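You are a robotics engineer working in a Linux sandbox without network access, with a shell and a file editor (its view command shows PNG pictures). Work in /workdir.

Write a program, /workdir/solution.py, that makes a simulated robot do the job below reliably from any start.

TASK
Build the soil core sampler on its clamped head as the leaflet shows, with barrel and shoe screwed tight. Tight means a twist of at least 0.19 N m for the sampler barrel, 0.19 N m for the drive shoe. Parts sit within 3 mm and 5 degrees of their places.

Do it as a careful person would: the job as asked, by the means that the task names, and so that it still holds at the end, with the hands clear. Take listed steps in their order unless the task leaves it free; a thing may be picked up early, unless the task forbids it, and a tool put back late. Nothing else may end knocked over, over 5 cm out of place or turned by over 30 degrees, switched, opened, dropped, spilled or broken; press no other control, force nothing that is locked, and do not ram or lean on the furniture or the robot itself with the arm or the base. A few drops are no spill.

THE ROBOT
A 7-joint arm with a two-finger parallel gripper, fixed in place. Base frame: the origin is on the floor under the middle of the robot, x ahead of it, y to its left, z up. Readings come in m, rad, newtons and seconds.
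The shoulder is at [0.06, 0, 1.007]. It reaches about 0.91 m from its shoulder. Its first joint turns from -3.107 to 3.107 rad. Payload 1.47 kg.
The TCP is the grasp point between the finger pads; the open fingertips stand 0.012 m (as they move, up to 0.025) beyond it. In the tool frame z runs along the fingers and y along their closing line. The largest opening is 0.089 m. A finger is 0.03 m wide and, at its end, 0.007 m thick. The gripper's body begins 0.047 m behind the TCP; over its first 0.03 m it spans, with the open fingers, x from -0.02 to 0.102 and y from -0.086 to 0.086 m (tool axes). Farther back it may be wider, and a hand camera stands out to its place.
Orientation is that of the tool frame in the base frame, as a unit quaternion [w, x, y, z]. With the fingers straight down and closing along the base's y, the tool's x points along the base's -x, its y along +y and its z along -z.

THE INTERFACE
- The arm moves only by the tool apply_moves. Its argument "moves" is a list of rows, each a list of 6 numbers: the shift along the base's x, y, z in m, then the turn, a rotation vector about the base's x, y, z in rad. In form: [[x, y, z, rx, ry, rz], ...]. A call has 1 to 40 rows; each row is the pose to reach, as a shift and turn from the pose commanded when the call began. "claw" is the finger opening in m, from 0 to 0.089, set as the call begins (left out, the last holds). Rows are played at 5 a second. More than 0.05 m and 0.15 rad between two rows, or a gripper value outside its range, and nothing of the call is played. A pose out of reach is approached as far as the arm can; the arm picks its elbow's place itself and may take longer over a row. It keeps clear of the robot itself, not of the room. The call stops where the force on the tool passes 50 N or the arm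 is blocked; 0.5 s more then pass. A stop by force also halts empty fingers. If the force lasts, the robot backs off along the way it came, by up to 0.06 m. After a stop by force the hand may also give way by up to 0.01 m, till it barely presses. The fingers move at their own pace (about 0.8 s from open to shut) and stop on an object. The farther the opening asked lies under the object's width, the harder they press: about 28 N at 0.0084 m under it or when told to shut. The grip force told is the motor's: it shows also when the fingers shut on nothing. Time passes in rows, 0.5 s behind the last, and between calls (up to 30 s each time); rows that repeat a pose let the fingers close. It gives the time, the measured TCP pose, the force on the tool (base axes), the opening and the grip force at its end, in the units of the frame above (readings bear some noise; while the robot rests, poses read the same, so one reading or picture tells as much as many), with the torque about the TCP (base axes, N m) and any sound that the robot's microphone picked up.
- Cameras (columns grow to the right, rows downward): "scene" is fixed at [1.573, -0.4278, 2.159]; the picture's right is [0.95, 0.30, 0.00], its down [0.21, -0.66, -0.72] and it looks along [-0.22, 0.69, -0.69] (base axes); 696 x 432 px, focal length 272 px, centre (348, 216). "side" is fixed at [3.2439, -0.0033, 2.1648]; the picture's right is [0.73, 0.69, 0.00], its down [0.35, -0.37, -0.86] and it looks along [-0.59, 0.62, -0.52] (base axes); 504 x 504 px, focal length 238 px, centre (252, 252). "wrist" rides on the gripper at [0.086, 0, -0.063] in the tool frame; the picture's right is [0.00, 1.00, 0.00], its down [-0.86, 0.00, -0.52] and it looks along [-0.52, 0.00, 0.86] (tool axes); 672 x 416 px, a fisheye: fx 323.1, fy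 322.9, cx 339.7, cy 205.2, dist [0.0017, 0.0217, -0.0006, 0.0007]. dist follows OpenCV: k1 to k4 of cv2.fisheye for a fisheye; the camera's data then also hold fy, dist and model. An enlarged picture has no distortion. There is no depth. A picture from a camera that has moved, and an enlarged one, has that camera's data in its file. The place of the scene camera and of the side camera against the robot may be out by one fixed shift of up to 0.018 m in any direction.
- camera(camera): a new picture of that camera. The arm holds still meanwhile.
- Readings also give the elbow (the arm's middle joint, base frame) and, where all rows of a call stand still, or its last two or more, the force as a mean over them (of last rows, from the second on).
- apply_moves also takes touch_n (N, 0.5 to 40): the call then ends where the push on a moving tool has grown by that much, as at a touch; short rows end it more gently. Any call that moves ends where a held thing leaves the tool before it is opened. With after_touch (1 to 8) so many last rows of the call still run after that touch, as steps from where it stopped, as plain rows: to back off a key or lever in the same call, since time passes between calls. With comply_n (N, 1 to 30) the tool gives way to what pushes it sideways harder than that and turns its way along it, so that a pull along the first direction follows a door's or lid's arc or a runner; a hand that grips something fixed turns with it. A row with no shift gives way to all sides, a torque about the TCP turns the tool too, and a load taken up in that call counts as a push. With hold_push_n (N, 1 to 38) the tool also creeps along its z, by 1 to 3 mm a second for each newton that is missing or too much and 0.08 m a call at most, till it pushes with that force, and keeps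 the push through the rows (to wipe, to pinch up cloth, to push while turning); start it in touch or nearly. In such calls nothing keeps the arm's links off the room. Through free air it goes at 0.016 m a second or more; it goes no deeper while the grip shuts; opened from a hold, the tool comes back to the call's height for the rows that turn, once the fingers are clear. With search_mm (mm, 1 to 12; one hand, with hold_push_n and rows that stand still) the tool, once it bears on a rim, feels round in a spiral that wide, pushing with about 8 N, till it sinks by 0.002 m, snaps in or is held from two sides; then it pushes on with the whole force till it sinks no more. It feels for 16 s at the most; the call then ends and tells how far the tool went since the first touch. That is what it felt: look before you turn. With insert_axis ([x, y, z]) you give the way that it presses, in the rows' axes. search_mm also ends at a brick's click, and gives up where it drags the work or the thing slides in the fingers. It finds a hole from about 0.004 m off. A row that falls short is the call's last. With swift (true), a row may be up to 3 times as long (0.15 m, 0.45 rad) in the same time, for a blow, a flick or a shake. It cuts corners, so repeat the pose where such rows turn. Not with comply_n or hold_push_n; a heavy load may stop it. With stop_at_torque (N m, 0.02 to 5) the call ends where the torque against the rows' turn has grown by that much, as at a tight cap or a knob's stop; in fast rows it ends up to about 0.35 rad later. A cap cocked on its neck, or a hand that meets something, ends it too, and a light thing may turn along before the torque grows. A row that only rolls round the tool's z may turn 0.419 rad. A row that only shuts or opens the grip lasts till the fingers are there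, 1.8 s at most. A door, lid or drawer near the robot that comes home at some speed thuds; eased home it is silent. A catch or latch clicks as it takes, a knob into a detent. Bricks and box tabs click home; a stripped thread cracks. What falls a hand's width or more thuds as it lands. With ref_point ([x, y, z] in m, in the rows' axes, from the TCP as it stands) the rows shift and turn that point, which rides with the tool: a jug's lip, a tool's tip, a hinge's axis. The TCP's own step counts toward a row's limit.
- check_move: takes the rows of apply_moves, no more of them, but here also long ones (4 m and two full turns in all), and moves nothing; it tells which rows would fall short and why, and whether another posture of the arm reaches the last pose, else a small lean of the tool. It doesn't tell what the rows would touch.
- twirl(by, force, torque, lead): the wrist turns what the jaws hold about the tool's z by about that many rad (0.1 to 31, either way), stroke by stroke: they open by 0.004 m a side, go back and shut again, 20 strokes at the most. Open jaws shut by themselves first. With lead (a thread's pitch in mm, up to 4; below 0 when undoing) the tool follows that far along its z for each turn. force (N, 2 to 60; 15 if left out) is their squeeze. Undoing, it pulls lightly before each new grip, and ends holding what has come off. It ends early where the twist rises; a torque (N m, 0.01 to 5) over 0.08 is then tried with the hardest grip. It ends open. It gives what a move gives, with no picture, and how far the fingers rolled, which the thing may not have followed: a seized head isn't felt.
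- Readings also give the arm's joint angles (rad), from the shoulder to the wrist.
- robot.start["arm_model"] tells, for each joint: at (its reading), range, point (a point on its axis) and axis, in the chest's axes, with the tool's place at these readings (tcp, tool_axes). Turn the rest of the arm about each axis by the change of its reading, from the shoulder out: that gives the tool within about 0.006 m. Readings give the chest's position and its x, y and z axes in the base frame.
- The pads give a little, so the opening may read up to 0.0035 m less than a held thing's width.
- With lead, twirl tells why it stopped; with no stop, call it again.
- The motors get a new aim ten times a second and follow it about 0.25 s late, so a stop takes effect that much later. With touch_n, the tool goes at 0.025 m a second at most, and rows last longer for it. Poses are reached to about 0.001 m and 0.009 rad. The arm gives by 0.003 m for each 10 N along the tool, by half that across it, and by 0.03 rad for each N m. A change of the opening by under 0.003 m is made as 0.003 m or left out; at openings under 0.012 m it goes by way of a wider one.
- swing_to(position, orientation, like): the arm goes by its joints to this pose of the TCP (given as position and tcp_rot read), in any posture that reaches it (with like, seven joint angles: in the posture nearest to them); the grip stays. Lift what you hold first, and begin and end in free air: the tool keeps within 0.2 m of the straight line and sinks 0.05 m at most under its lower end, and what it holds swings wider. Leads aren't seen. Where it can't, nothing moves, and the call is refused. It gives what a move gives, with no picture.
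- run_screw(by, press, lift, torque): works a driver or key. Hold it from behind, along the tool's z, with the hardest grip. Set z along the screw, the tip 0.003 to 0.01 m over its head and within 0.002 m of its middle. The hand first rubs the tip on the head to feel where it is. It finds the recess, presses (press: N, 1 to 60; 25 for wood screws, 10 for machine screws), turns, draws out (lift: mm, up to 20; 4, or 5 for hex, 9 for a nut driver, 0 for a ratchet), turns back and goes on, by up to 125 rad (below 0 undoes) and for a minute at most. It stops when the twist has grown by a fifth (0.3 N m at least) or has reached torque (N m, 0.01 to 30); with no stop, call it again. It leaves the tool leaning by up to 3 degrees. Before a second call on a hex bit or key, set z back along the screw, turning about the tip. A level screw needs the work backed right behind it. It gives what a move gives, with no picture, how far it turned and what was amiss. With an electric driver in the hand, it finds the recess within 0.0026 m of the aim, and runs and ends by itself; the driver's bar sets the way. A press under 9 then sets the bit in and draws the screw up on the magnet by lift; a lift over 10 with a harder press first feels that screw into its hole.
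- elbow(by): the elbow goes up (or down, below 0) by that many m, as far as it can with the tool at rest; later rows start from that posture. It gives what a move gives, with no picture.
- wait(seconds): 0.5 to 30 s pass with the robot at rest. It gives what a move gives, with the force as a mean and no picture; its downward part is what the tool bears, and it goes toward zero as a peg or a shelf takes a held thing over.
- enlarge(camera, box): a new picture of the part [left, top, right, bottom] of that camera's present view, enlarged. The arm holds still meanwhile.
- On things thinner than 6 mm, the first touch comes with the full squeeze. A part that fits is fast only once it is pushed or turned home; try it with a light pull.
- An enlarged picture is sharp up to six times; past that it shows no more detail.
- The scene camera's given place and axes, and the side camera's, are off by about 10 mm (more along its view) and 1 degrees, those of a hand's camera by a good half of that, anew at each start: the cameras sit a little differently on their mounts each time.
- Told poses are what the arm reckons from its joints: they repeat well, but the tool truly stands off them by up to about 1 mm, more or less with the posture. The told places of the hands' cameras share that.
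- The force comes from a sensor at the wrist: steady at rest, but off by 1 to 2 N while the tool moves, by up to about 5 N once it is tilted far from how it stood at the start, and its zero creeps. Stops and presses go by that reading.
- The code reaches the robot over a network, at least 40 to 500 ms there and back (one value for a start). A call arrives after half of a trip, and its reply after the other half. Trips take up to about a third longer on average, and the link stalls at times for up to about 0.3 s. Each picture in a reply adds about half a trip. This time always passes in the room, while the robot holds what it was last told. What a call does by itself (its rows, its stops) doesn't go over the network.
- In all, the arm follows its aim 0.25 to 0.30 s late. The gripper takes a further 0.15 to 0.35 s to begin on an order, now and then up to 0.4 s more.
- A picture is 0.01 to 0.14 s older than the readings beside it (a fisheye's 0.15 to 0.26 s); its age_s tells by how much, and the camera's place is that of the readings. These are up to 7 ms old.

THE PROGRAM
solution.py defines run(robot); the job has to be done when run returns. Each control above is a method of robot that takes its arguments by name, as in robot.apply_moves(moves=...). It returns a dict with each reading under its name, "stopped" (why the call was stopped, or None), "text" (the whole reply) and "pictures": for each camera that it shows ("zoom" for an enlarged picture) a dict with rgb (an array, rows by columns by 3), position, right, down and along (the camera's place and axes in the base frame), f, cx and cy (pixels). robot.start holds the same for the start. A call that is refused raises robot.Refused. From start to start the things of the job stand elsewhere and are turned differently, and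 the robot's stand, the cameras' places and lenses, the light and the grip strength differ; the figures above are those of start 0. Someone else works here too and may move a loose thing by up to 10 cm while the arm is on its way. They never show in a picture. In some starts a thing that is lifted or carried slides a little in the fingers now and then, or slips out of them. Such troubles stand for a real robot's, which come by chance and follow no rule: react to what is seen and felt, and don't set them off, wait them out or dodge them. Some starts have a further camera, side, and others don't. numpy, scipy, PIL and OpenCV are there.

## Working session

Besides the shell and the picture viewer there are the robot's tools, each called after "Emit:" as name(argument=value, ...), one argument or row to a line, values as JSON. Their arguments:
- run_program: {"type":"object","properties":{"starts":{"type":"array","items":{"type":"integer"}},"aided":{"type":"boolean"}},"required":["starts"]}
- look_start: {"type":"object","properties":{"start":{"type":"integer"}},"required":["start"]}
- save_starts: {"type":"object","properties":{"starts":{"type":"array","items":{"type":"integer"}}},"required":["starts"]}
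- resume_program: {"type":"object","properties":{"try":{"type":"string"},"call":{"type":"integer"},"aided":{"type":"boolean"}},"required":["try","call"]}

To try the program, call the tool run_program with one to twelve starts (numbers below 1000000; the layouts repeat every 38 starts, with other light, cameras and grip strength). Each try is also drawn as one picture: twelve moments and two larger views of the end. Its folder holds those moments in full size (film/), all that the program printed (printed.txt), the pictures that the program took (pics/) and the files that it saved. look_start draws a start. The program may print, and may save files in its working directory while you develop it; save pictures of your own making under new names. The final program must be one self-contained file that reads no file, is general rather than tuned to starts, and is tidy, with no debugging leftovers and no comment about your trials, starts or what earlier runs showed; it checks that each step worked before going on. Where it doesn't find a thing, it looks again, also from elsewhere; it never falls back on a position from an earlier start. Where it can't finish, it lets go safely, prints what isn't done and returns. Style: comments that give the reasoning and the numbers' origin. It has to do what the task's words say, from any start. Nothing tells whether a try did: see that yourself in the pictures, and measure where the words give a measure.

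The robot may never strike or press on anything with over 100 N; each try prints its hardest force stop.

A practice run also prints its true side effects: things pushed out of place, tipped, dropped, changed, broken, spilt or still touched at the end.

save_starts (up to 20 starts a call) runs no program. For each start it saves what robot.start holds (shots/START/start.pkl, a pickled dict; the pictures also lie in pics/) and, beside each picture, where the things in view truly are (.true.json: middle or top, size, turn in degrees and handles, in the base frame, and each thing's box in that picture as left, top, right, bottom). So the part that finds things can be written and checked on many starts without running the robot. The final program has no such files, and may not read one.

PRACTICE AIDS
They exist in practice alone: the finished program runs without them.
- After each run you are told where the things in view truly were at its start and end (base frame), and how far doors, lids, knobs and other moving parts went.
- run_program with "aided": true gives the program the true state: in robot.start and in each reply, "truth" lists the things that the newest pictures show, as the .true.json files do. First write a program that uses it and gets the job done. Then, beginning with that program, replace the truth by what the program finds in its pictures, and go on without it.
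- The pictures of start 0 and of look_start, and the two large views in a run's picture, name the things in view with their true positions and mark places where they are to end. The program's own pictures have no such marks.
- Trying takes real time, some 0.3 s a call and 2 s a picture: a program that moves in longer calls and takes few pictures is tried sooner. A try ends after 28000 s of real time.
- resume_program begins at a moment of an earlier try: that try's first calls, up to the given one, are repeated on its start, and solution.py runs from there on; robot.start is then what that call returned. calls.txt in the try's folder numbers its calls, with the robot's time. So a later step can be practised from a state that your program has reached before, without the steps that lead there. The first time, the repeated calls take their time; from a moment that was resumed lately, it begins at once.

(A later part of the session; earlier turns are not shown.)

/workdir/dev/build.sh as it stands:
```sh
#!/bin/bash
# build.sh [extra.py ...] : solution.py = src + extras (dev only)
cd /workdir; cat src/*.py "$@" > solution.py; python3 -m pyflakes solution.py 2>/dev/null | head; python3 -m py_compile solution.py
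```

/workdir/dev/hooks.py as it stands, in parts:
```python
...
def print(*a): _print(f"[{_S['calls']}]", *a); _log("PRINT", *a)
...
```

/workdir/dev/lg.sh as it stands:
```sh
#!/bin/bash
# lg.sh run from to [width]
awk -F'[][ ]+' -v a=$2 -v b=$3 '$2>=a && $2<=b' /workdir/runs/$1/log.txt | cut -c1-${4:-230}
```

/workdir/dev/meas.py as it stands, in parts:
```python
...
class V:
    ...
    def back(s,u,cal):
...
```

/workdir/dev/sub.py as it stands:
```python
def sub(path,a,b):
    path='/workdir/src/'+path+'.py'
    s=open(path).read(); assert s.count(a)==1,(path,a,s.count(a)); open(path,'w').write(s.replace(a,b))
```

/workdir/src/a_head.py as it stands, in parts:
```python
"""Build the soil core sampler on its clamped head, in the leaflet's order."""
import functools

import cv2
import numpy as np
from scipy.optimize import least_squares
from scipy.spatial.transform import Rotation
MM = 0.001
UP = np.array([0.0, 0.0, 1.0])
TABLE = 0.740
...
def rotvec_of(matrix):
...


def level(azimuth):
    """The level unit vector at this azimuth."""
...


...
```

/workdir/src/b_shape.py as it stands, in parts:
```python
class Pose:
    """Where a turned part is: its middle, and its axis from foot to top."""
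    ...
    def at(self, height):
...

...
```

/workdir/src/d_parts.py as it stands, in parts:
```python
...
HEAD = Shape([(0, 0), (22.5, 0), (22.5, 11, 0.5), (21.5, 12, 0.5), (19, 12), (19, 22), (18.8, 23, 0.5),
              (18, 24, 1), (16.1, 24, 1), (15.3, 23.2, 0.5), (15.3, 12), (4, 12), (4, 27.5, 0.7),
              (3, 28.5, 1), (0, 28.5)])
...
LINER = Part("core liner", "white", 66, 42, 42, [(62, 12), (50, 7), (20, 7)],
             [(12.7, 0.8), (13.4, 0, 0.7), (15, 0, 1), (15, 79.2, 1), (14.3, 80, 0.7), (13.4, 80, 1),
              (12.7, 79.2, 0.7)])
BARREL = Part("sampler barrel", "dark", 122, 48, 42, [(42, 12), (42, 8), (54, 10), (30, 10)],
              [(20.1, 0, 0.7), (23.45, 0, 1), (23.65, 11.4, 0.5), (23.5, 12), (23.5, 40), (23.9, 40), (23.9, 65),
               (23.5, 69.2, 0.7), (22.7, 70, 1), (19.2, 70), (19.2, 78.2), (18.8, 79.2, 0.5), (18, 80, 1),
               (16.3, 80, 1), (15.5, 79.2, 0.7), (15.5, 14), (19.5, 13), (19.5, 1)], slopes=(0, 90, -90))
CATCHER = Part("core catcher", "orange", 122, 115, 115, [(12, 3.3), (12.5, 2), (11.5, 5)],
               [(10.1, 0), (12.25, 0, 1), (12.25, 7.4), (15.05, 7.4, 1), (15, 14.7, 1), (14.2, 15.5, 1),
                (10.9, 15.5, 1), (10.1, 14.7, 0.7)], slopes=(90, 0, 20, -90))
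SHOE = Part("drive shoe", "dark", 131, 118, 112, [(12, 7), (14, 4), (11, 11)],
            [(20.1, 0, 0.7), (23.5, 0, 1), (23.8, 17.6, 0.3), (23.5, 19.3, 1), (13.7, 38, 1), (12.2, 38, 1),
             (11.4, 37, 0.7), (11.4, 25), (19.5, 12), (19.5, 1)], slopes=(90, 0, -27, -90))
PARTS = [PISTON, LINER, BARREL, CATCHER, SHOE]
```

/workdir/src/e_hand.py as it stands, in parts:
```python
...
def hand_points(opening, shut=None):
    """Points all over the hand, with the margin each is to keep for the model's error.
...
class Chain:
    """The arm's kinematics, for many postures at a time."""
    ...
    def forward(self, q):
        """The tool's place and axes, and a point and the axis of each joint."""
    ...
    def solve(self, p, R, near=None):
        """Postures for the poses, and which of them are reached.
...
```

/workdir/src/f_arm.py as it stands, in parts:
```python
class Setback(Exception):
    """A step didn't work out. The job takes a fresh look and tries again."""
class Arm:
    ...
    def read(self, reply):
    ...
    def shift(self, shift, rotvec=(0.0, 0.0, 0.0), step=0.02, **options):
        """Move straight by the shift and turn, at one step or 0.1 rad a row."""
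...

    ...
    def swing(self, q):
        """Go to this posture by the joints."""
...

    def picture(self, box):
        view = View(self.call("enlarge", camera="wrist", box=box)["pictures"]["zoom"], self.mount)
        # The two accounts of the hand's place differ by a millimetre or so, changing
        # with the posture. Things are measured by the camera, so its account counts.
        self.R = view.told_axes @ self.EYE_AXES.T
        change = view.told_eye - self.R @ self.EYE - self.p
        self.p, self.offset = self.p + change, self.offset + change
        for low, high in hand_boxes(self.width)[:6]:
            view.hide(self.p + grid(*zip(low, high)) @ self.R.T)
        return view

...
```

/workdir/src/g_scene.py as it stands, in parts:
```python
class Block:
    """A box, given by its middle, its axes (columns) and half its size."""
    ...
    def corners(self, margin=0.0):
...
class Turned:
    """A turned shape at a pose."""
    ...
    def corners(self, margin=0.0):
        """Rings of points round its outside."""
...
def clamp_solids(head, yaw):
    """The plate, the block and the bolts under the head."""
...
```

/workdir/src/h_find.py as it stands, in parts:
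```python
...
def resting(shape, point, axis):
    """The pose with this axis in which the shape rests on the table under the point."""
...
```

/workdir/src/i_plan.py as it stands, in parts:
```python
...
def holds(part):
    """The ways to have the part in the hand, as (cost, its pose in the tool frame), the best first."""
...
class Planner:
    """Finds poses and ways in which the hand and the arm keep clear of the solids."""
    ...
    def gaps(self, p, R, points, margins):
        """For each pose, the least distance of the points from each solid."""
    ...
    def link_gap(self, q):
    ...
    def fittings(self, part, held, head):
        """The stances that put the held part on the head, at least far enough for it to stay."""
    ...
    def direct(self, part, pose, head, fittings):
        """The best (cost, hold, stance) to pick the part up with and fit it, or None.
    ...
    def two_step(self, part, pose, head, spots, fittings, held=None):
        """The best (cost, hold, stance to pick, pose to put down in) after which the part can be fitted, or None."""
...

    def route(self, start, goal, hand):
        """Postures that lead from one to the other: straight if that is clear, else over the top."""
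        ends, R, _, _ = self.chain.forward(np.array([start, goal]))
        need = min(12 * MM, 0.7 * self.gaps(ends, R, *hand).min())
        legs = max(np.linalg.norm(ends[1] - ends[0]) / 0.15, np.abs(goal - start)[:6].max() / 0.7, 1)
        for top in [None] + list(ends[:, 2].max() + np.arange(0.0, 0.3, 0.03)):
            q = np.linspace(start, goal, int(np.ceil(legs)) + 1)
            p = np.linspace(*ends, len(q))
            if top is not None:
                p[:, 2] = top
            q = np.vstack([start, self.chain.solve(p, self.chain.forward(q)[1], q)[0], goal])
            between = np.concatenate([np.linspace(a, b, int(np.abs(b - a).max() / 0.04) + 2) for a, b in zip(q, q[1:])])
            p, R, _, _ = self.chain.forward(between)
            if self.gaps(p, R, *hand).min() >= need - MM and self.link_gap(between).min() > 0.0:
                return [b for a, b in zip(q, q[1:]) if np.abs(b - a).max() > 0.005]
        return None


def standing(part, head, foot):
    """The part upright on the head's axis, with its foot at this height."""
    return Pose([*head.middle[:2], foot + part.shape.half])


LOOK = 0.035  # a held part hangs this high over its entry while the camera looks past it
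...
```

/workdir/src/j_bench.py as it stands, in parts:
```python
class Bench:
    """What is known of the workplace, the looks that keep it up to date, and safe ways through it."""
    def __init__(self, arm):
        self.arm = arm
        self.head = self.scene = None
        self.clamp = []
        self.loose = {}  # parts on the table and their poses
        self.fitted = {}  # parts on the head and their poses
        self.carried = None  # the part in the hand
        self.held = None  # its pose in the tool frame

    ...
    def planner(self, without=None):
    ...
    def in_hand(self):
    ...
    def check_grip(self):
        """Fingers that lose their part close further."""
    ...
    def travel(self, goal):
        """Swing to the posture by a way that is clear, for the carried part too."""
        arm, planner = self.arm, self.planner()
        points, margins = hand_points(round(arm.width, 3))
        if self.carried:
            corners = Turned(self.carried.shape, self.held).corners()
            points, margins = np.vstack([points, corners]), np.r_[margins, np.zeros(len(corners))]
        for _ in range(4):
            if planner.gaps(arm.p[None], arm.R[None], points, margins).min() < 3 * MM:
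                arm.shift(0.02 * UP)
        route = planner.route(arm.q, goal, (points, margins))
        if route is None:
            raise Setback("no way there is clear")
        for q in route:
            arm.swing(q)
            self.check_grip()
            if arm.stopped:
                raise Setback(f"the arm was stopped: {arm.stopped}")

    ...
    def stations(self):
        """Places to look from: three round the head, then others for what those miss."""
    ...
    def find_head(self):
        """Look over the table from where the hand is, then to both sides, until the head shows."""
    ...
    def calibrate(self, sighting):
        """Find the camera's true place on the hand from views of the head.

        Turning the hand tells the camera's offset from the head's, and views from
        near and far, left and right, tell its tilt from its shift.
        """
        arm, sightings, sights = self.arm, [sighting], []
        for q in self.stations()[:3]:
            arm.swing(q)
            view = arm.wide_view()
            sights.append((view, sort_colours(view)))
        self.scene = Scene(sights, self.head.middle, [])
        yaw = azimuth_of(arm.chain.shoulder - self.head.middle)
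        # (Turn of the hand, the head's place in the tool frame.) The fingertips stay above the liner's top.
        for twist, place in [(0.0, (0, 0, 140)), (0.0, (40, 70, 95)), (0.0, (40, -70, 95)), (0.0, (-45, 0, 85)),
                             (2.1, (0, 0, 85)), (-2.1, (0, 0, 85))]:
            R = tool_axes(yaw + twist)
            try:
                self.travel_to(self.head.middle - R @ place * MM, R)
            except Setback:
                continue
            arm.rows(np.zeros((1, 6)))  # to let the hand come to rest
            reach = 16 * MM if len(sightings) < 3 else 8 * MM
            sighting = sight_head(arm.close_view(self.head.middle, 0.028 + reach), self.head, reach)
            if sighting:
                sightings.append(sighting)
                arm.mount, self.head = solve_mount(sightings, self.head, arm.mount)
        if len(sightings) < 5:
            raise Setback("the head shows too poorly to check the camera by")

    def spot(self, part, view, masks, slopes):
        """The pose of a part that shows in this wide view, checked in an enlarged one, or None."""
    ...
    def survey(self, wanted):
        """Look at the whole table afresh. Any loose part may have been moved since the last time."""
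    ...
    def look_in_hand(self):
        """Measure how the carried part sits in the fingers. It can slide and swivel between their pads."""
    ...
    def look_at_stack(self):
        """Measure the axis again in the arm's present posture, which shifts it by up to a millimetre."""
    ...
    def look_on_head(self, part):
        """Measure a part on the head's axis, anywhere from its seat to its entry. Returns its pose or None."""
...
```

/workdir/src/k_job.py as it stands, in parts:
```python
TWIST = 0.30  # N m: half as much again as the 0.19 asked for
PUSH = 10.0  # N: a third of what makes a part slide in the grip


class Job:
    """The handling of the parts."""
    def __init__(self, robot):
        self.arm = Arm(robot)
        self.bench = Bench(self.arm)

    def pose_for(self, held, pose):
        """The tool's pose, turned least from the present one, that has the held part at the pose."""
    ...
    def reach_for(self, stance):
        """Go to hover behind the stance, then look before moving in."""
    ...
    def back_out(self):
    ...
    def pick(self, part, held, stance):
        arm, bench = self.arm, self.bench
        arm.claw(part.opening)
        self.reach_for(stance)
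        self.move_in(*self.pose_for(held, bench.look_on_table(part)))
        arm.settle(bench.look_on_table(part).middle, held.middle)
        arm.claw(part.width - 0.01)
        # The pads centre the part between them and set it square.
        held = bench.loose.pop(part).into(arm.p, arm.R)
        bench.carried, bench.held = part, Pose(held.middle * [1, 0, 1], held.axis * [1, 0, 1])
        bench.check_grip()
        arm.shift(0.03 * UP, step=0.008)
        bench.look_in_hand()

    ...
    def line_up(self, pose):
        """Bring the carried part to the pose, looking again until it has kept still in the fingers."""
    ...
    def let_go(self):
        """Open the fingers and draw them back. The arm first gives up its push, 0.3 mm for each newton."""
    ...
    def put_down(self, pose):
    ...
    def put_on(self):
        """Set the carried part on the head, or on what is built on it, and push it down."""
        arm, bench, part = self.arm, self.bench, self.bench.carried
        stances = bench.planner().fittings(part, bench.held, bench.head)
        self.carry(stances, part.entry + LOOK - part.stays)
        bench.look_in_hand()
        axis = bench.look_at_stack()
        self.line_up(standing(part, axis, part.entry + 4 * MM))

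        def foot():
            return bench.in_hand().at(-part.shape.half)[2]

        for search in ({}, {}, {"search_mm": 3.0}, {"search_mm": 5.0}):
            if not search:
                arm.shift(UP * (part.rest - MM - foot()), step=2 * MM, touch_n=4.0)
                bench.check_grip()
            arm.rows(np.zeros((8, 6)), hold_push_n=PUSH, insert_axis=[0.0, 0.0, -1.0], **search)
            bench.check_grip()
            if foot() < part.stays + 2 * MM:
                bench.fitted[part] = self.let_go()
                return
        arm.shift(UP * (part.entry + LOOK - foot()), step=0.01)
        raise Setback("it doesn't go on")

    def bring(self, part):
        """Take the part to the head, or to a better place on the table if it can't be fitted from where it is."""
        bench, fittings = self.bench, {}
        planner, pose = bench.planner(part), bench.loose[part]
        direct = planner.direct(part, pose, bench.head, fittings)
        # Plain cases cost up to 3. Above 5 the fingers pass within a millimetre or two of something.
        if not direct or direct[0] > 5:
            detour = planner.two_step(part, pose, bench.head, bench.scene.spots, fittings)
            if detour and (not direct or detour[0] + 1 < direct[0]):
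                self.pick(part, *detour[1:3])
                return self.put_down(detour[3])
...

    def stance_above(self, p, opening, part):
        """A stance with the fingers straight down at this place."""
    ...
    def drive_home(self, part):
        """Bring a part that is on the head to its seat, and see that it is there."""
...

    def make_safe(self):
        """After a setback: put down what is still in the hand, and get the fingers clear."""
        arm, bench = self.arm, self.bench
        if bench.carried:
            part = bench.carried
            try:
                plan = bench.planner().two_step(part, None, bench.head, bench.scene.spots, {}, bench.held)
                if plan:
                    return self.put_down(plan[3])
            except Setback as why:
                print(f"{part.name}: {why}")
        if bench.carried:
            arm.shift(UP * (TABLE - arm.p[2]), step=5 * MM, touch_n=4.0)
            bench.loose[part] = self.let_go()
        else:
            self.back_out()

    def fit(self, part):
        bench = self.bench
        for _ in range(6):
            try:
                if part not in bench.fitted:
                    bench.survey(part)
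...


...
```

View /tmp/m.png

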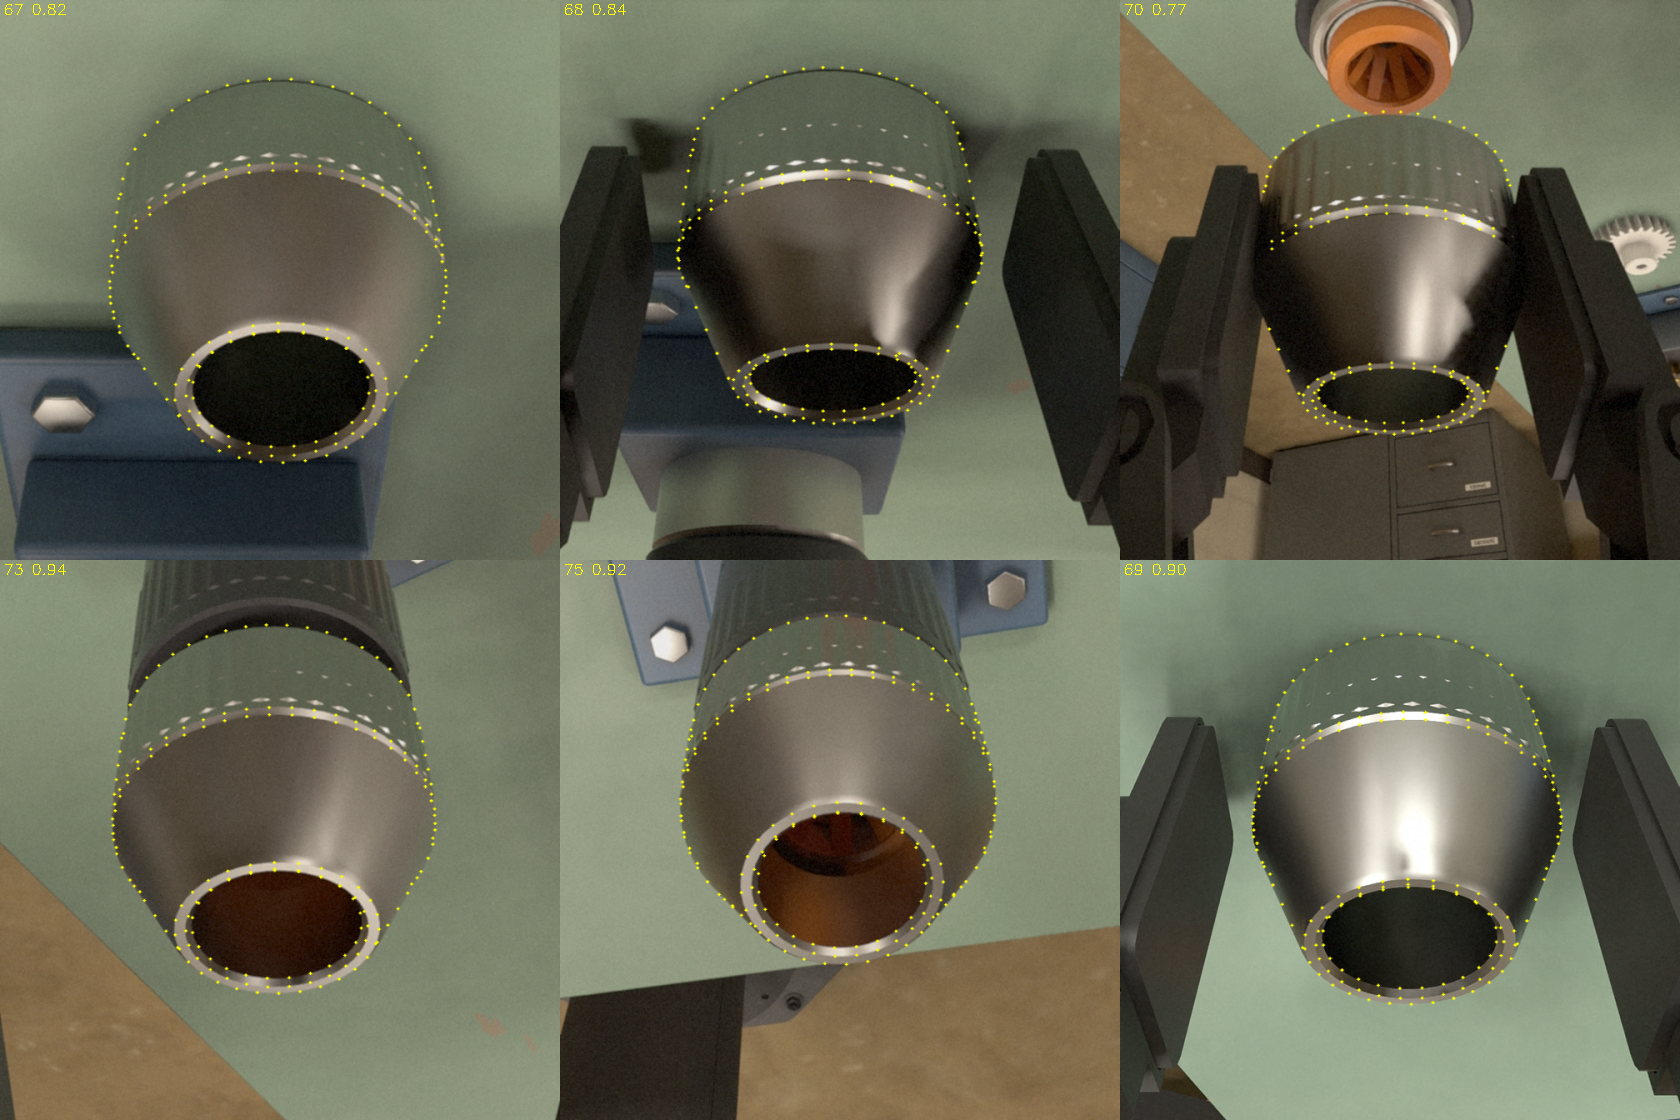

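```bash
cd /workdir && python3 - <<'E'
exec(open('dev/sub.py').read())
sub('d_parts','''[(20.1, 0, 0.7), (23.5, 0, 1), (23.8, 17.6, 0.3), (23.5, 19.3, 1), (13.7, 38, 1), (12.2, 38, 1),
             (11.4, 37, 0.7), (11.4, 25), (19.5, 12), (19.5, 1)], slopes''','''[(19.8, 0, 0.7), (23, 0), (23.8, 0.5, 1), (23.95, 1.5), (23.95, 17), (23.75, 19.3, 0.7), (23.55, 20.6, 0.7),
             (13.7, 38, 1), (12.2, 38, 1), (11.45, 37.1, 0.7), (11.45, 25), (19.5, 12), (19.5, 1)],
            slopes''')
sub('d_parts','''[(10.1, 0), (12.25, 0, 1), (12.25, 7.4), (15.05, 7.4, 1), (15, 14.7, 1), (14.2, 15.5, 1),
                (10.9, 15.5, 1), (10.1, 14.7, 0.7)]''','''[(10.1, 0), (11.7, 0), (12.35, 0.5, 1), (12.35, 7.3), (15.05, 7.3, 1), (15.05, 14.7, 1),
                (14.2, 15.5, 1), (10.95, 15.5, 1), (10.15, 14.6, 0.7)]''')
s=open('src/i_plan.py').read()
a=s.index('    def route('); b=s.index('def standing(')
s=s[:a]+'''    def is_clear(self, q, hand, room):
        p, R, _, _ = self.chain.forward(q)
        return (self.gaps(p, R, *hand).min(1) >= room) & (self.link_gap(q) > 0.0)

    def raised(self, start, goal, heights):
        """Postures on the straight line from one to the other, with the tool at these heights."""
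        q = np.linspace(start, goal, len(heights))
        p, R, _, _ = self.chain.forward(q)
        return self.chain.solve(np.c_[np.linspace(p[0], p[-1], len(q))[:, :2], heights], R, q)[0]

    def route(self, start, goal, hand, low):
        """Postures that lead from one to the other, or None.

        The way is straight if that is clear, else over the top. A low way
        instead keeps as close to the table as the things on it allow.
        """
        ends, R, _, _ = self.chain.forward(np.array([start, goal]))
        room = min(12 * MM, 0.7 * self.gaps(ends, R, *hand).min())
        legs = max(np.linalg.norm(ends[1] - ends[0]) / 0.15, np.abs(goal - start)[:6].max() / 0.7, 1)
        count = int(np.ceil(legs * (8 if low else 1))) + 1
        courses = [np.linspace(*ends[:, 2], count)] + [np.full(count, ends[:, 2].max() + up) for up in np.arange(0.0, 0.3, 0.03)]
        if low:
            course = np.full(count, ends[:, 2].min())
            for z in course[0] + np.arange(0.0, 0.2, 0.01):
                course[~self.is_clear(self.raised(start, goal, np.full(count, z)), hand, room)] = z + 0.01
            # It climbs a step before it has to, and comes down a step late.
            courses.insert(0, maximum_filter1d(course, 3))
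        for course in courses:
            q = np.vstack([start, self.raised(start, goal, course), goal])
            if self.is_clear(filled(q, 0.03), hand, room - MM).all():
                return np.array([b for a, b in zip(q, q[1:]) if np.abs(b - a).max() > 0.005] or [goal])
        return None


def filled(q, step):
    """The postures with others between them, so that no joint turns by more than the step."""
    legs = [np.linspace(a, b, int(np.abs(b - a).max() / step) + 2)[1:] for a, b in zip(q, q[1:])]
    return np.vstack([q[0]] + legs)


'''+s[b:]
open('src/i_plan.py','w').write(s)
sub('a_head','from scipy.optimize','from scipy.ndimage import maximum_filter1d\nfrom scipy.optimize')
sub('f_arm','''    def picture(self, box):''','''    def glide(self, postures):
        """Take the tool through the postures' poses at an even 0.06 m or 0.4 rad a second."""
        q = filled(np.vstack([self.q, postures]), 0.005)
        p, R, _, _ = self.chain.forward(q)
        steps = np.maximum(np.linalg.norm(np.diff(p, axis=0), axis=1) / 0.012,
                           np.linalg.norm(rotvec_of(R[1:] @ R[:-1].transpose(0, 2, 1)), axis=1) / 0.08)
        rows = np.r_[np.flatnonzero(np.diff(np.cumsum(steps).astype(int))) + 1, len(q) - 1]
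        for part in np.array_split(rows, len(rows) // 20 + 1):
            self.rows(np.c_[p[part] + self.offset - self.p, rotvec_of(R[part] @ self.R.T)])
            # In rows the arm picks its elbow's place itself, so it may have to be put back.
            if not self.stopped and np.abs(self.q - q[part[-1]]).max() > 0.25:
                self.swing(q[part[-1]])
            if self.stopped:
                return

    def picture(self, box):''')
sub('j_bench','''        """Swing to the posture by a way that is clear, for the carried part too."""''',
'''        """Go to the posture by a way that is clear, for the carried part too.

        The parts are round, so they are carried low and slowly: one that slips
        out then stays near where it lands.
        """''')
sub('j_bench','''                arm.shift(0.02 * UP)
        route = planner.route(arm.q, goal, (points, margins))
        if route is None:
            raise Setback("no way there is clear")
        for q in route:
            arm.swing(q)
            self.check_grip()
''','''                arm.shift(0.015 * UP)
        route = planner.route(arm.q, goal, (points, margins), low=bool(self.carried))
        if route is None:
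            raise Setback("no way there is clear")
        for move, way in [(arm.glide, route)] if self.carried else [(arm.swing, q) for q in route]:
            move(way)
            self.check_grip()
''')
sub('k_job',"        arm.shift(0.03 * UP, step=0.008)\n","        arm.shift(0.018 * UP, step=0.006)\n")
s=open('src/k_job.py').read()
a=s.index('        axis = bench.look_at_stack()\n'); b=s.index('    def bring(')
s=s[:a]+'''        axis = bench.look_at_stack()
        for search in (2.0, 3.0, 5.0):
            self.line_up(standing(part, axis, part.entry + 4 * MM))
            arm.shift(UP * (part.rest - MM - self.foot()), step=2 * MM, touch_n=4.0)
            if self.push_on() or self.push_on(search_mm=search):
                bench.fitted[part] = self.let_go()
                return
        arm.shift(UP * (part.entry + LOOK - self.foot()), step=0.01)
        raise Setback("it doesn't go on")

    def foot(self):
        return self.bench.in_hand().at(-self.bench.carried.shape.half)[2]

    def push_on(self, **search):
        """Push the carried part down for as long as it gives. True if it is on far enough to stay."""
        arm, bench, part = self.arm, self.bench, self.bench.carried
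        for _ in range(6):
            bench.check_grip()
            before = self.foot()
            arm.rows(np.zeros((8, 6)), hold_push_n=PUSH, insert_axis=[0.0, 0.0, -1.0], **search)
            if self.foot() > before - MM or self.foot() < part.rest + MM:
                break
        bench.look_in_hand()
        return self.foot() < part.stays + 2 * MM

'''+s[b:]
open('src/k_job.py','w').write(s)
E
sed -n '/def make_safe/,$p' src/k_job.py >/dev/null; dev/build.sh dev/hooks.py
cat > /tmp/t7.py <<'E'
exec(open('/workdir/dev/lib.py').read())
st=pickle.load(open('shots/14/start.pkl','rb')); ch=Chain(st)
head=Pose([.5915,.159,.7843]); solids=clamp_solids(head,0.3)+[Turned(HEAD,head),Turned(LINER.shape,standing(LINER,head,LINER.seat)),Block(np.r_[.5,.1,TABLE-1.0],np.eye(3),[2,2,1.])]
P=Planner(ch,solids)
for part,pose in [(BARREL,resting(BARREL.shape,[.75,.0,0],level(-1.))),(BARREL,resting(BARREL.shape,[.45,.35,0],level(2.))),(CATCHER,resting(CATCHER.shape,[.45,.35,0],UP))]:
    c,held,pick=P.direct(part,pose,head,{}); f=min(P.fittings(part,held,head),key=lambda s:s.cost+.05*np.abs(s.q-pick.q).sum())
    a=ch.solve((pick.p+.018*UP)[None],pick.R[None],pick.q[None])[0][0]; b=ch.solve((f.p+(part.entry+LOOK-part.stays)*UP)[None],f.R[None],f.q[None])[0][0]
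    pts,m=hand_points(.047); c=Turned(part.shape,held).corners(); hand=np.vstack([pts,c]),np.r_[m,np.zeros(len(c))]
    t=time.time(); r=P.route(a,b,hand,True); print(time.time()-t,len(r),a,b)
    p,R,_,_=ch.forward(r); print([round(float((p[i]+c@R[i].T)[:,2].min()-TABLE),3) for i in range(len(r))])
E
python3 /tmp/t7.py
```

```text
0.14080476760864258 16 [-0.0028  0.9913 -0.      1.0418 -0.      1.1086  0.9976] [ 0.8273  0.8785 -0.0953  1.401  -1.1769  1.9033  2.3253]
[0.017, 0.016, 0.023, 0.021, 0.018, 0.016, 0.044, 0.052, 0.071, 0.111, 0.121, 0.132, 0.134, 0.137, 0.142, 0.157]
0.18746042251586914 24 [ 0.8753  0.5236 -0.0213  1.854  -0.3795  0.949  -0.892 ] [ 0.3154  0.2911  0.0072  2.6262  0.0689 -0.9979 -0.0184]
[0.016, 0.023, 0.021, 0.019, 0.017, 0.015, 0.023, 0.021, 0.02, 0.018, 0.017, 0.017, 0.016, 0.016, 0.026, 0.047, 0.117, 0.128, 0.139, 0.141, 0.143, 0.145, 0.137, 0.157]
0.08851909637451172 16 [ 0.7313  0.4267  0.      2.0195  0.0001  0.6955 -0.0537] [0.2904 0.3118 0.     1.747  0.0001 1.0829 0.0291]
[0.018, 0.018, 0.018, 0.018, 0.018, 0.018, 0.018, 0.058, 0.078, 0.108, 0.128, 0.138, 0.138, 0.138, 0.138, 0.157]
```

```bash
cd /workdir && python3 - <<'E'
exec(open('dev/sub.py').read())
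s=open('src/k_job.py').read()
a=s.index('    def fit(self, part):')
s=s[:a]+'''    def review(self, part):
        """See what the head holds. A falling part may land in its place, or knock out the one before it."""
        bench = self.bench
        self.reach_for(self.stance_above(np.r_[bench.head.middle[:2], part.entry + 0.04], part.opening, part))
        if part not in bench.loose and (pose := bench.look_on_head(part)):
            bench.fitted[part] = pose
            return
        below = next(reversed(bench.fitted), None)
        if below and not below.screwed and not bench.look_on_head(below):
            del bench.fitted[below]
            self.left.insert(0, below)
            raise Setback(f"the {below.name} has come off")
        if part not in bench.loose:
            raise Setback("it is nowhere to be seen")

    def advance(self, after_setback):
        """Take the next step: get to know the place, or fit a part."""
        bench, part = self.bench, self.left[0]
        if not bench.calibrated:
            bench.calibrate(bench.find_head())
        if part not in bench.fitted:
            bench.survey(part)
            if after_setback or part not in bench.loose:
                self.review(part)
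        if part in bench.loose:
            self.bring(part)
        if part in bench.fitted:
            self.drive_home(part)
            print(f"{self.left.pop(0).name}: in place")


def run(robot):
    job, after_setback = Job(robot), False
    rounds = dict.fromkeys(PARTS, ROUNDS)
    while job.left and rounds[job.left[0]]:
        part = job.left[0]
        rounds[part] -= 1
        try:
            job.advance(after_setback)
            after_setback = False
        except Setback as why:
            print(f"{part.name}: {why}")
            job.make_safe()
            after_setback = True
    job.withdraw()
    if job.left:
        print("Not done:", ", ".join(part.name for part in job.left))
'''
open('src/k_job.py','w').write(s)
sub('k_job','''        self.bench = Bench(self.arm)
''','''        self.bench = Bench(self.arm)
        self.left = list(PARTS)
''')
sub('k_job','''PUSH = 10.0  # N: a third of what makes a part slide in the grip
''','''PUSH = 10.0  # N: enough for chamfers to centre a part, and well under the 28 N of the grip
ROUNDS = 7  # fresh starts on one part before the job is given up
''')
s=open('src/k_job.py').read()
a=s.index('    def make_safe('); b=s.index('    def review(')
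s=s[:a]+'''    def make_safe(self):
        """After a setback: put down what is still in the hand, and get the fingers clear."""
        arm, bench = self.arm, self.bench
        if bench.carried:
            with suppress(Setback):
                plan = bench.planner().two_step(bench.carried, None, bench.head, bench.scene.spots, {}, bench.held)
                if plan:
                    return self.put_down(plan[3])
        with suppress(Setback):
            if bench.carried:
                arm.shift(UP * (TABLE - arm.p[2]), step=5 * MM, touch_n=4.0)
                self.let_go()
            else:
                self.back_out()

    def withdraw(self):
        """Take the hand well away from the work."""
        if self.bench.scene:
            with suppress(Setback):
                self.bench.travel(self.bench.stations()[0])

'''+s[b:]
open('src/k_job.py','w').write(s)
sub('a_head','import functools\n','import functools\nfrom contextlib import suppress\n')
sub('j_bench','''        self.head = self.scene = None
''','''        self.calibrated = False
        self.head = self.scene = None
''')
sub('j_bench','''            raise Setback("the head shows too poorly to check the camera by")
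''','''            raise Setback("the head shows too poorly to check the camera by")
        self.calibrated = True
''')
E
dev/build.sh dev/hooks.py
```

```text
(no output)
```

Emit:
run_program(
  starts=[38,40,42,43,47,52,53,56,66,67,8,39],
  aided=true,
)

```text
start 38: the program ran to its end; ended at 573 s after 262 calls; force stops 0; side effects: none; picture: runs/017_start38/film.png
truly, at the start (base frame, m): ejector piston middle [0.547, 0.386, 0.752], turned 26.0 degrees; core liner middle [0.55, 0.27, 0.78], turned 27.0 degrees; core catcher middle [0.733, 0.19, 0.748], turned 134.0 degrees; sampler barrel middle [0.747, 0.333, 0.763], turned 19.0 degrees; drive shoe middle [0.695, 0.104, 0.759], turned 132.0 degrees
truly, at the end (base frame, m): core liner middle [0.626, 0.265, 0.822], turned 29.0 degrees; core catcher middle [0.626, 0.266, 0.863], turned 148.0 degrees; sampler barrel middle [0.626, 0.265, 0.822], turned 74.0 degrees; drive shoe middle [0.626, 0.265, 0.871], turned 153.0 degrees
[71] ejector piston: in place
[105] core liner: in place
[119] sampler barrel: it isn't where it was
[174] sampler barrel: in place
[212] core catcher: in place
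[260] drive shoe: in place
t=573.1 calls=262 pics=84 cpu=53

start 40: the program ran to its end; ended at 597 s after 263 calls; force stops 0; side effects: none; picture: runs/017_start40/film.png
truly, at the start (base frame, m): ejector piston middle [0.423, 0.356, 0.752], turned -44.0 degrees; core liner middle [0.385, 0.432, 0.78], turned 88.0 degrees; core catcher middle [0.524, 0.367, 0.748], turned -74.0 degrees; sampler barrel middle [0.672, 0.214, 0.763], turned -159.0 degrees; drive shoe middle [0.401, 0.233, 0.759], turned 174.0 degrees; thumb nut middle [0.835, -0.015, 0.805], turned -45.0 degrees; idler middle [0.764, 0.085, 0.751], turned -37.0 degrees; gearbox cover middle [0.895, -0.074, 0.799], turned -45.0 degrees; stripped gear middle [0.885, -0.065, 0.778], turned -37.0 degrees
truly, at the end (base frame, m): core liner middle [0.52, 0.301, 0.822], turned 74.0 degrees; core catcher middle [0.52, 0.301, 0.863], turned -73.0 degrees; sampler barrel middle [0.52, 0.301, 0.822], turned -38.0 degrees; drive shoe middle [0.52, 0.301, 0.871], turned 104.0 degrees
[69] ejector piston: in place
[111] core liner: in place
[164] sampler barrel: in place
[205] core catcher: in place
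[261] drive shoe: in place
t=597.0 calls=263 pics=82 cpu=36

start 42: the program ran to its end; ended at 859 s after 424 calls; force stops 0; side effects: none; picture: runs/017_start42/film.png
truly, at the start (base frame, m): ejector piston middle [0.676, 0.371, 0.752], turned -39.0 degrees; core liner middle [0.704, 0.258, 0.78], turned -13.0 degrees; core catcher middle [0.533, 0.246, 0.748], turned -27.0 degrees; sampler barrel middle [0.804, 0.185, 0.763], turned 65.0 degrees; drive shoe middle [0.743, 0.083, 0.759], turned 135.0 degrees
truly, at the end (base frame, m): core liner middle [0.626, 0.265, 0.822], turned -12.0 degrees; core catcher middle [0.626, 0.266, 0.863], turned -26.0 degrees; sampler barrel middle [0.626, 0.265, 0.822], turned 159.0 degrees; drive shoe middle [0.626, 0.265, 0.871], turned 154.0 degrees
[51] ejector piston: it isn't where it was
[91] ejector piston: in place
[128] core liner: in place
[142] sampler barrel: it isn't where it was
[160] sampler barrel: it isn't where it was
[183] sampler barrel: it has left the fingers
[205] sampler barrel: it isn't where it was
[267] sampler barrel: it can't be made out in the fingers
[333] sampler barrel: in place
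[371] core catcher: in place
[422] drive shoe: in place
t=859.4 calls=424 pics=133 cpu=176

start 43: the program ran to its end; ended at 272 s after 204 calls; force stops 0; side effects: none; picture: runs/017_start43/film.png
truly, at the start (base frame, m): ejector piston middle [0.5, 0.243, 0.752], turned -176.0 degrees; core liner middle [0.301, 0.412, 0.78], turned 89.0 degrees; core catcher middle [0.523, 0.378, 0.748], turned -117.0 degrees; sampler barrel middle [0.603, 0.103, 0.763], turned 110.0 degrees; drive shoe middle [0.591, 0.438, 0.759], turned -53.0 degrees
truly, at the end (base frame, m): ejector piston middle [0.399, 0.404, 0.752], turned -161.0 degrees; core liner middle [0.301, 0.412, 0.78], turned 89.0 degrees; core catcher middle [0.523, 0.378, 0.748], turned -117.0 degrees; sampler barrel middle [0.603, 0.103, 0.763], turned 110.0 degrees; drive shoe middle [0.591, 0.438, 0.759], turned -53.0 degrees
[65] ejector piston: it can't be made out in the fingers
[96] ejector piston: it isn't where it was
[129] ejector piston: it can't be made out in the fingers
[148] ejector piston: the fingers can't get at it
[166] ejector piston: the fingers can't get at it
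[184] ejector piston: the fingers can't get at it
[201] ejector piston: the fingers can't get at it
[204] Not done: ejector piston, core liner, sampler barrel, core catcher, drive shoe
t=272.0 calls=204 pics=91 cpu=75

start 47: the program ran to its end; ended at 504 s after 235 calls; force stops 0; side effects: none; picture: runs/017_start47/film.png
truly, at the start (base frame, m): ejector piston middle [0.532, 0.119, 0.752], turned -142.0 degrees; core liner middle [0.599, 0.145, 0.78], turned -13.0 degrees; core catcher middle [0.523, 0.227, 0.748], turned 110.0 degrees; sampler barrel middle [0.696, 0.111, 0.763], turned -95.0 degrees; drive shoe middle [0.667, 0.313, 0.759], turned 132.0 degrees
truly, at the end (base frame, m): core liner middle [0.591, 0.23, 0.822], turned 2.0 degrees; core catcher middle [0.591, 0.23, 0.863], turned 155.0 degrees; sampler barrel middle [0.59, 0.23, 0.822], turned -164.0 degrees; drive shoe middle [0.59, 0.23, 0.871], turned 138.0 degrees
[69] ejector piston: in place
[103] core liner: in place
[158] sampler barrel: in place
[190] core catcher: in place
[233] drive shoe: in place
t=503.8 calls=235 pics=79 cpu=29

start 52: the program ran to its end; ended at 635 s after 298 calls; force stops 0; side effects: none; picture: runs/017_start52/film.png
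truly, at the start (base frame, m): ejector piston middle [0.546, 0.33, 0.752], turned -129.0 degrees; core liner middle [0.637, 0.284, 0.78], turned -21.0 degrees; core catcher middle [0.688, 0.113, 0.748], turned -104.0 degrees; sampler barrel middle [0.614, 0.064, 0.763], turned -128.0 degrees; drive shoe middle [0.694, 0.215, 0.759], turned -59.0 degrees; leaflet middle [0.799, 0.35, 0.873], turned -49.0 degrees
truly, at the end (base frame, m): ejector piston middle [0.591, 0.159, 0.794], turned -146.0 degrees; core liner middle [0.591, 0.159, 0.822], turned -21.0 degrees; core catcher middle [0.591, 0.159, 0.863], turned -89.0 degrees; sampler barrel middle [0.59, 0.159, 0.822], turned -161.0 degrees; drive shoe middle [0.59, 0.159, 0.871], turned -43.0 degrees; leaflet middle [0.799, 0.35, 0.873], turned -49.0 degrees
[72] ejector piston: in place
[107] core liner: in place
[120] sampler barrel: it isn't where it was
[207] sampler barrel: in place
[244] core catcher: in place
[296] drive shoe: in place
t=635.4 calls=298 pics=88 cpu=52

start 53: the program ran to its end; ended at 783 s after 416 calls; force stops 0; side effects: none; picture: runs/017_start53/film.png
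truly, at the start (base frame, m): ejector piston middle [0.444, 0.266, 0.752], turned -145.0 degrees; core liner middle [0.363, 0.306, 0.78], turned -164.0 degrees; core catcher middle [0.493, 0.396, 0.748], turned -27.0 degrees; sampler barrel middle [0.691, 0.287, 0.763], turned 100.0 degrees; drive shoe middle [0.779, 0.234, 0.759], turned -121.0 degrees
truly, at the end (base frame, m): core liner middle [0.52, 0.301, 0.822], turned 37.0 degrees; core catcher middle [0.52, 0.301, 0.863], turned -43.0 degrees; sampler barrel middle [0.52, 0.301, 0.822], turned -58.0 degrees; drive shoe middle [0.52, 0.301, 0.871], turned -106.0 degrees
[82] ejector piston: in place
[110] core liner: it has left the fingers
[206] core liner: in place
[294] sampler barrel: in place
[320] core catcher: it has left the fingers
[367] core catcher: in place
[414] drive shoe: in place
t=783.3 calls=416 pics=156 cpu=145

start 56: the program ran to its end; ended at 605 s after 295 calls; force stops 0; side effects: none; picture: runs/017_start56/film.png
truly, at the start (base frame, m): ejector piston middle [0.569, 0.437, 0.752], turned -142.0 degrees; core liner middle [0.442, 0.367, 0.78], turned 36.0 degrees; core catcher middle [0.729, 0.349, 0.748], turned -73.0 degrees; sampler barrel middle [0.755, 0.088, 0.763], turned -141.0 degrees; drive shoe middle [0.713, 0.255, 0.759], turned -102.0 degrees
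truly, at the end (base frame, m): core liner middle [0.626, 0.336, 0.822], turned 117.0 degrees; core catcher middle [0.626, 0.336, 0.863], turned -73.0 degrees; sampler barrel middle [0.626, 0.336, 0.822], turned -147.0 degrees; drive shoe middle [0.626, 0.336, 0.871], turned -83.0 degrees
[74] ejector piston: in place
[147] core liner: in place
[206] sampler barrel: in place
[239] core catcher: in place
[293] drive shoe: in place
t=605.0 calls=295 pics=89 cpu=50

start 66: the program ran to its end; ended at 558 s after 282 calls; force stops 0; side effects: none; picture: runs/017_start66/film.png
truly, at the start (base frame, m): ejector piston middle [0.529, 0.467, 0.752], turned 179.0 degrees; core liner middle [0.488, 0.533, 0.78], turned -44.0 degrees; core catcher middle [0.578, 0.254, 0.748], turned 34.0 degrees; sampler barrel middle [0.399, 0.413, 0.763], turned -179.0 degrees; drive shoe middle [0.608, 0.444, 0.759], turned -10.0 degrees; idler middle [0.799, 0.12, 0.751], turned -37.0 degrees
truly, at the end (base frame, m): ejector piston middle [0.555, 0.336, 0.794], turned 164.0 degrees; core liner middle [0.555, 0.336, 0.822], turned -59.0 degrees; core catcher middle [0.555, 0.336, 0.863], turned 48.0 degrees; sampler barrel middle [0.555, 0.336, 0.822], turned -149.0 degrees; drive shoe middle [0.555, 0.336, 0.871], turned -8.0 degrees
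[71] ejector piston: in place
[110] core liner: in place
[175] sampler barrel: in place
[208] core catcher: in place
[222] drive shoe: it isn't where it was
[280] drive shoe: in place
t=558.3 calls=282 pics=81 cpu=20

start 67: the program ran to its end; ended at 506 s after 263 calls; force stops 0; side effects: none; picture: runs/017_start67/film.png
truly, at the start (base frame, m): ejector piston middle [0.485, 0.272, 0.752], turned -100.0 degrees; core liner middle [0.52, 0.473, 0.78], turned 141.0 degrees; core catcher middle [0.607, 0.383, 0.748], turned -153.0 degrees; sampler barrel middle [0.57, 0.12, 0.763], turned -70.0 degrees; drive shoe middle [0.72, 0.19, 0.759], turned 145.0 degrees; idler middle [0.6, -0.03, 0.751], turned -83.0 degrees; thumb nut middle [0.58, -0.151, 0.805], turned -90.0 degrees
truly, at the end (base frame, m): core catcher middle [0.581, 0.295, 0.863], turned -168.0 degrees; sampler barrel middle [0.58, 0.295, 0.822], turned 123.0 degrees; drive shoe middle [0.58, 0.295, 0.871], turned 113.0 degrees
[68] ejector piston: in place
[108] core liner: in place
[160] sampler barrel: in place
[193] core catcher: in place
[207] drive shoe: it isn't where it was
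[261] drive shoe: in place
t=505.9 calls=263 pics=83 cpu=21

start 8: the program ran to its end; ended at 505 s after 266 calls; force stops 0; side effects: none; picture: runs/017_start8/film.png
truly, at the start (base frame, m): ejector piston middle [0.504, 0.152, 0.752], turned -168.0 degrees; core liner middle [0.272, 0.32, 0.78], turned -10.0 degrees; core catcher middle [0.316, 0.276, 0.748], turned -112.0 degrees; sampler barrel middle [0.487, 0.419, 0.763], turned 40.0 degrees; drive shoe middle [0.603, 0.186, 0.759], turned -108.0 degrees; leaflet middle [0.709, 0.466, 0.873], turned -41.0 degrees
truly, at the end (base frame, m): core liner middle [0.485, 0.265, 0.822], turned -41.0 degrees; core catcher middle [0.485, 0.265, 0.863], turned -129.0 degrees; sampler barrel middle [0.484, 0.265, 0.822], turned -132.0 degrees; drive shoe middle [0.484, 0.265, 0.871], turned -89.0 degrees
[71] ejector piston: in place
[112] core liner: in place
[125] sampler barrel: it isn't where it was
[179] sampler barrel: in place
[212] core catcher: in place
[264] drive shoe: in place
t=505.1 calls=266 pics=81 cpu=27

start 39: the program ran to its end; ended at 270 s after 176 calls; force stops 0; side effects: none; picture: runs/017_start39/film.png
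truly, at the start (base frame, m): ejector piston middle [0.619, 0.224, 0.752], turned 3.0 degrees; core liner middle [0.501, 0.3, 0.78], turned -12.0 degrees; core catcher middle [0.491, 0.384, 0.748], turned 179.0 degrees; sampler barrel middle [0.446, 0.197, 0.763], turned 169.0 degrees; drive shoe middle [0.742, 0.038, 0.759], turned -100.0 degrees
truly, at the end (base frame, m): ejector piston middle [0.555, 0.195, 0.794], turned 3.0 degrees; core liner middle [0.501, 0.3, 0.78], turned -12.0 degrees; core catcher middle [0.491, 0.384, 0.748], turned 179.0 degrees; sampler barrel middle [0.446, 0.197, 0.763], turned 169.0 degrees; drive shoe middle [0.742, 0.038, 0.759], turned -100.0 degrees; leaflet middle [0.776, 0.392, 0.873], turned -58.0 degrees
[74] ejector piston: in place
[84] core liner: the fingers can't get at it
[98] core liner: the fingers can't get at it
[113] core liner: the fingers can't get at it
[128] core liner: the fingers can't get at it
[144] core liner: the fingers can't get at it
[159] core liner: the fingers can't get at it
[173] core liner: the fingers can't get at it
[176] Not done: core liner, sampler barrel, core catcher, drive shoe
t=270.4 calls=176 pics=71 cpu=101
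```

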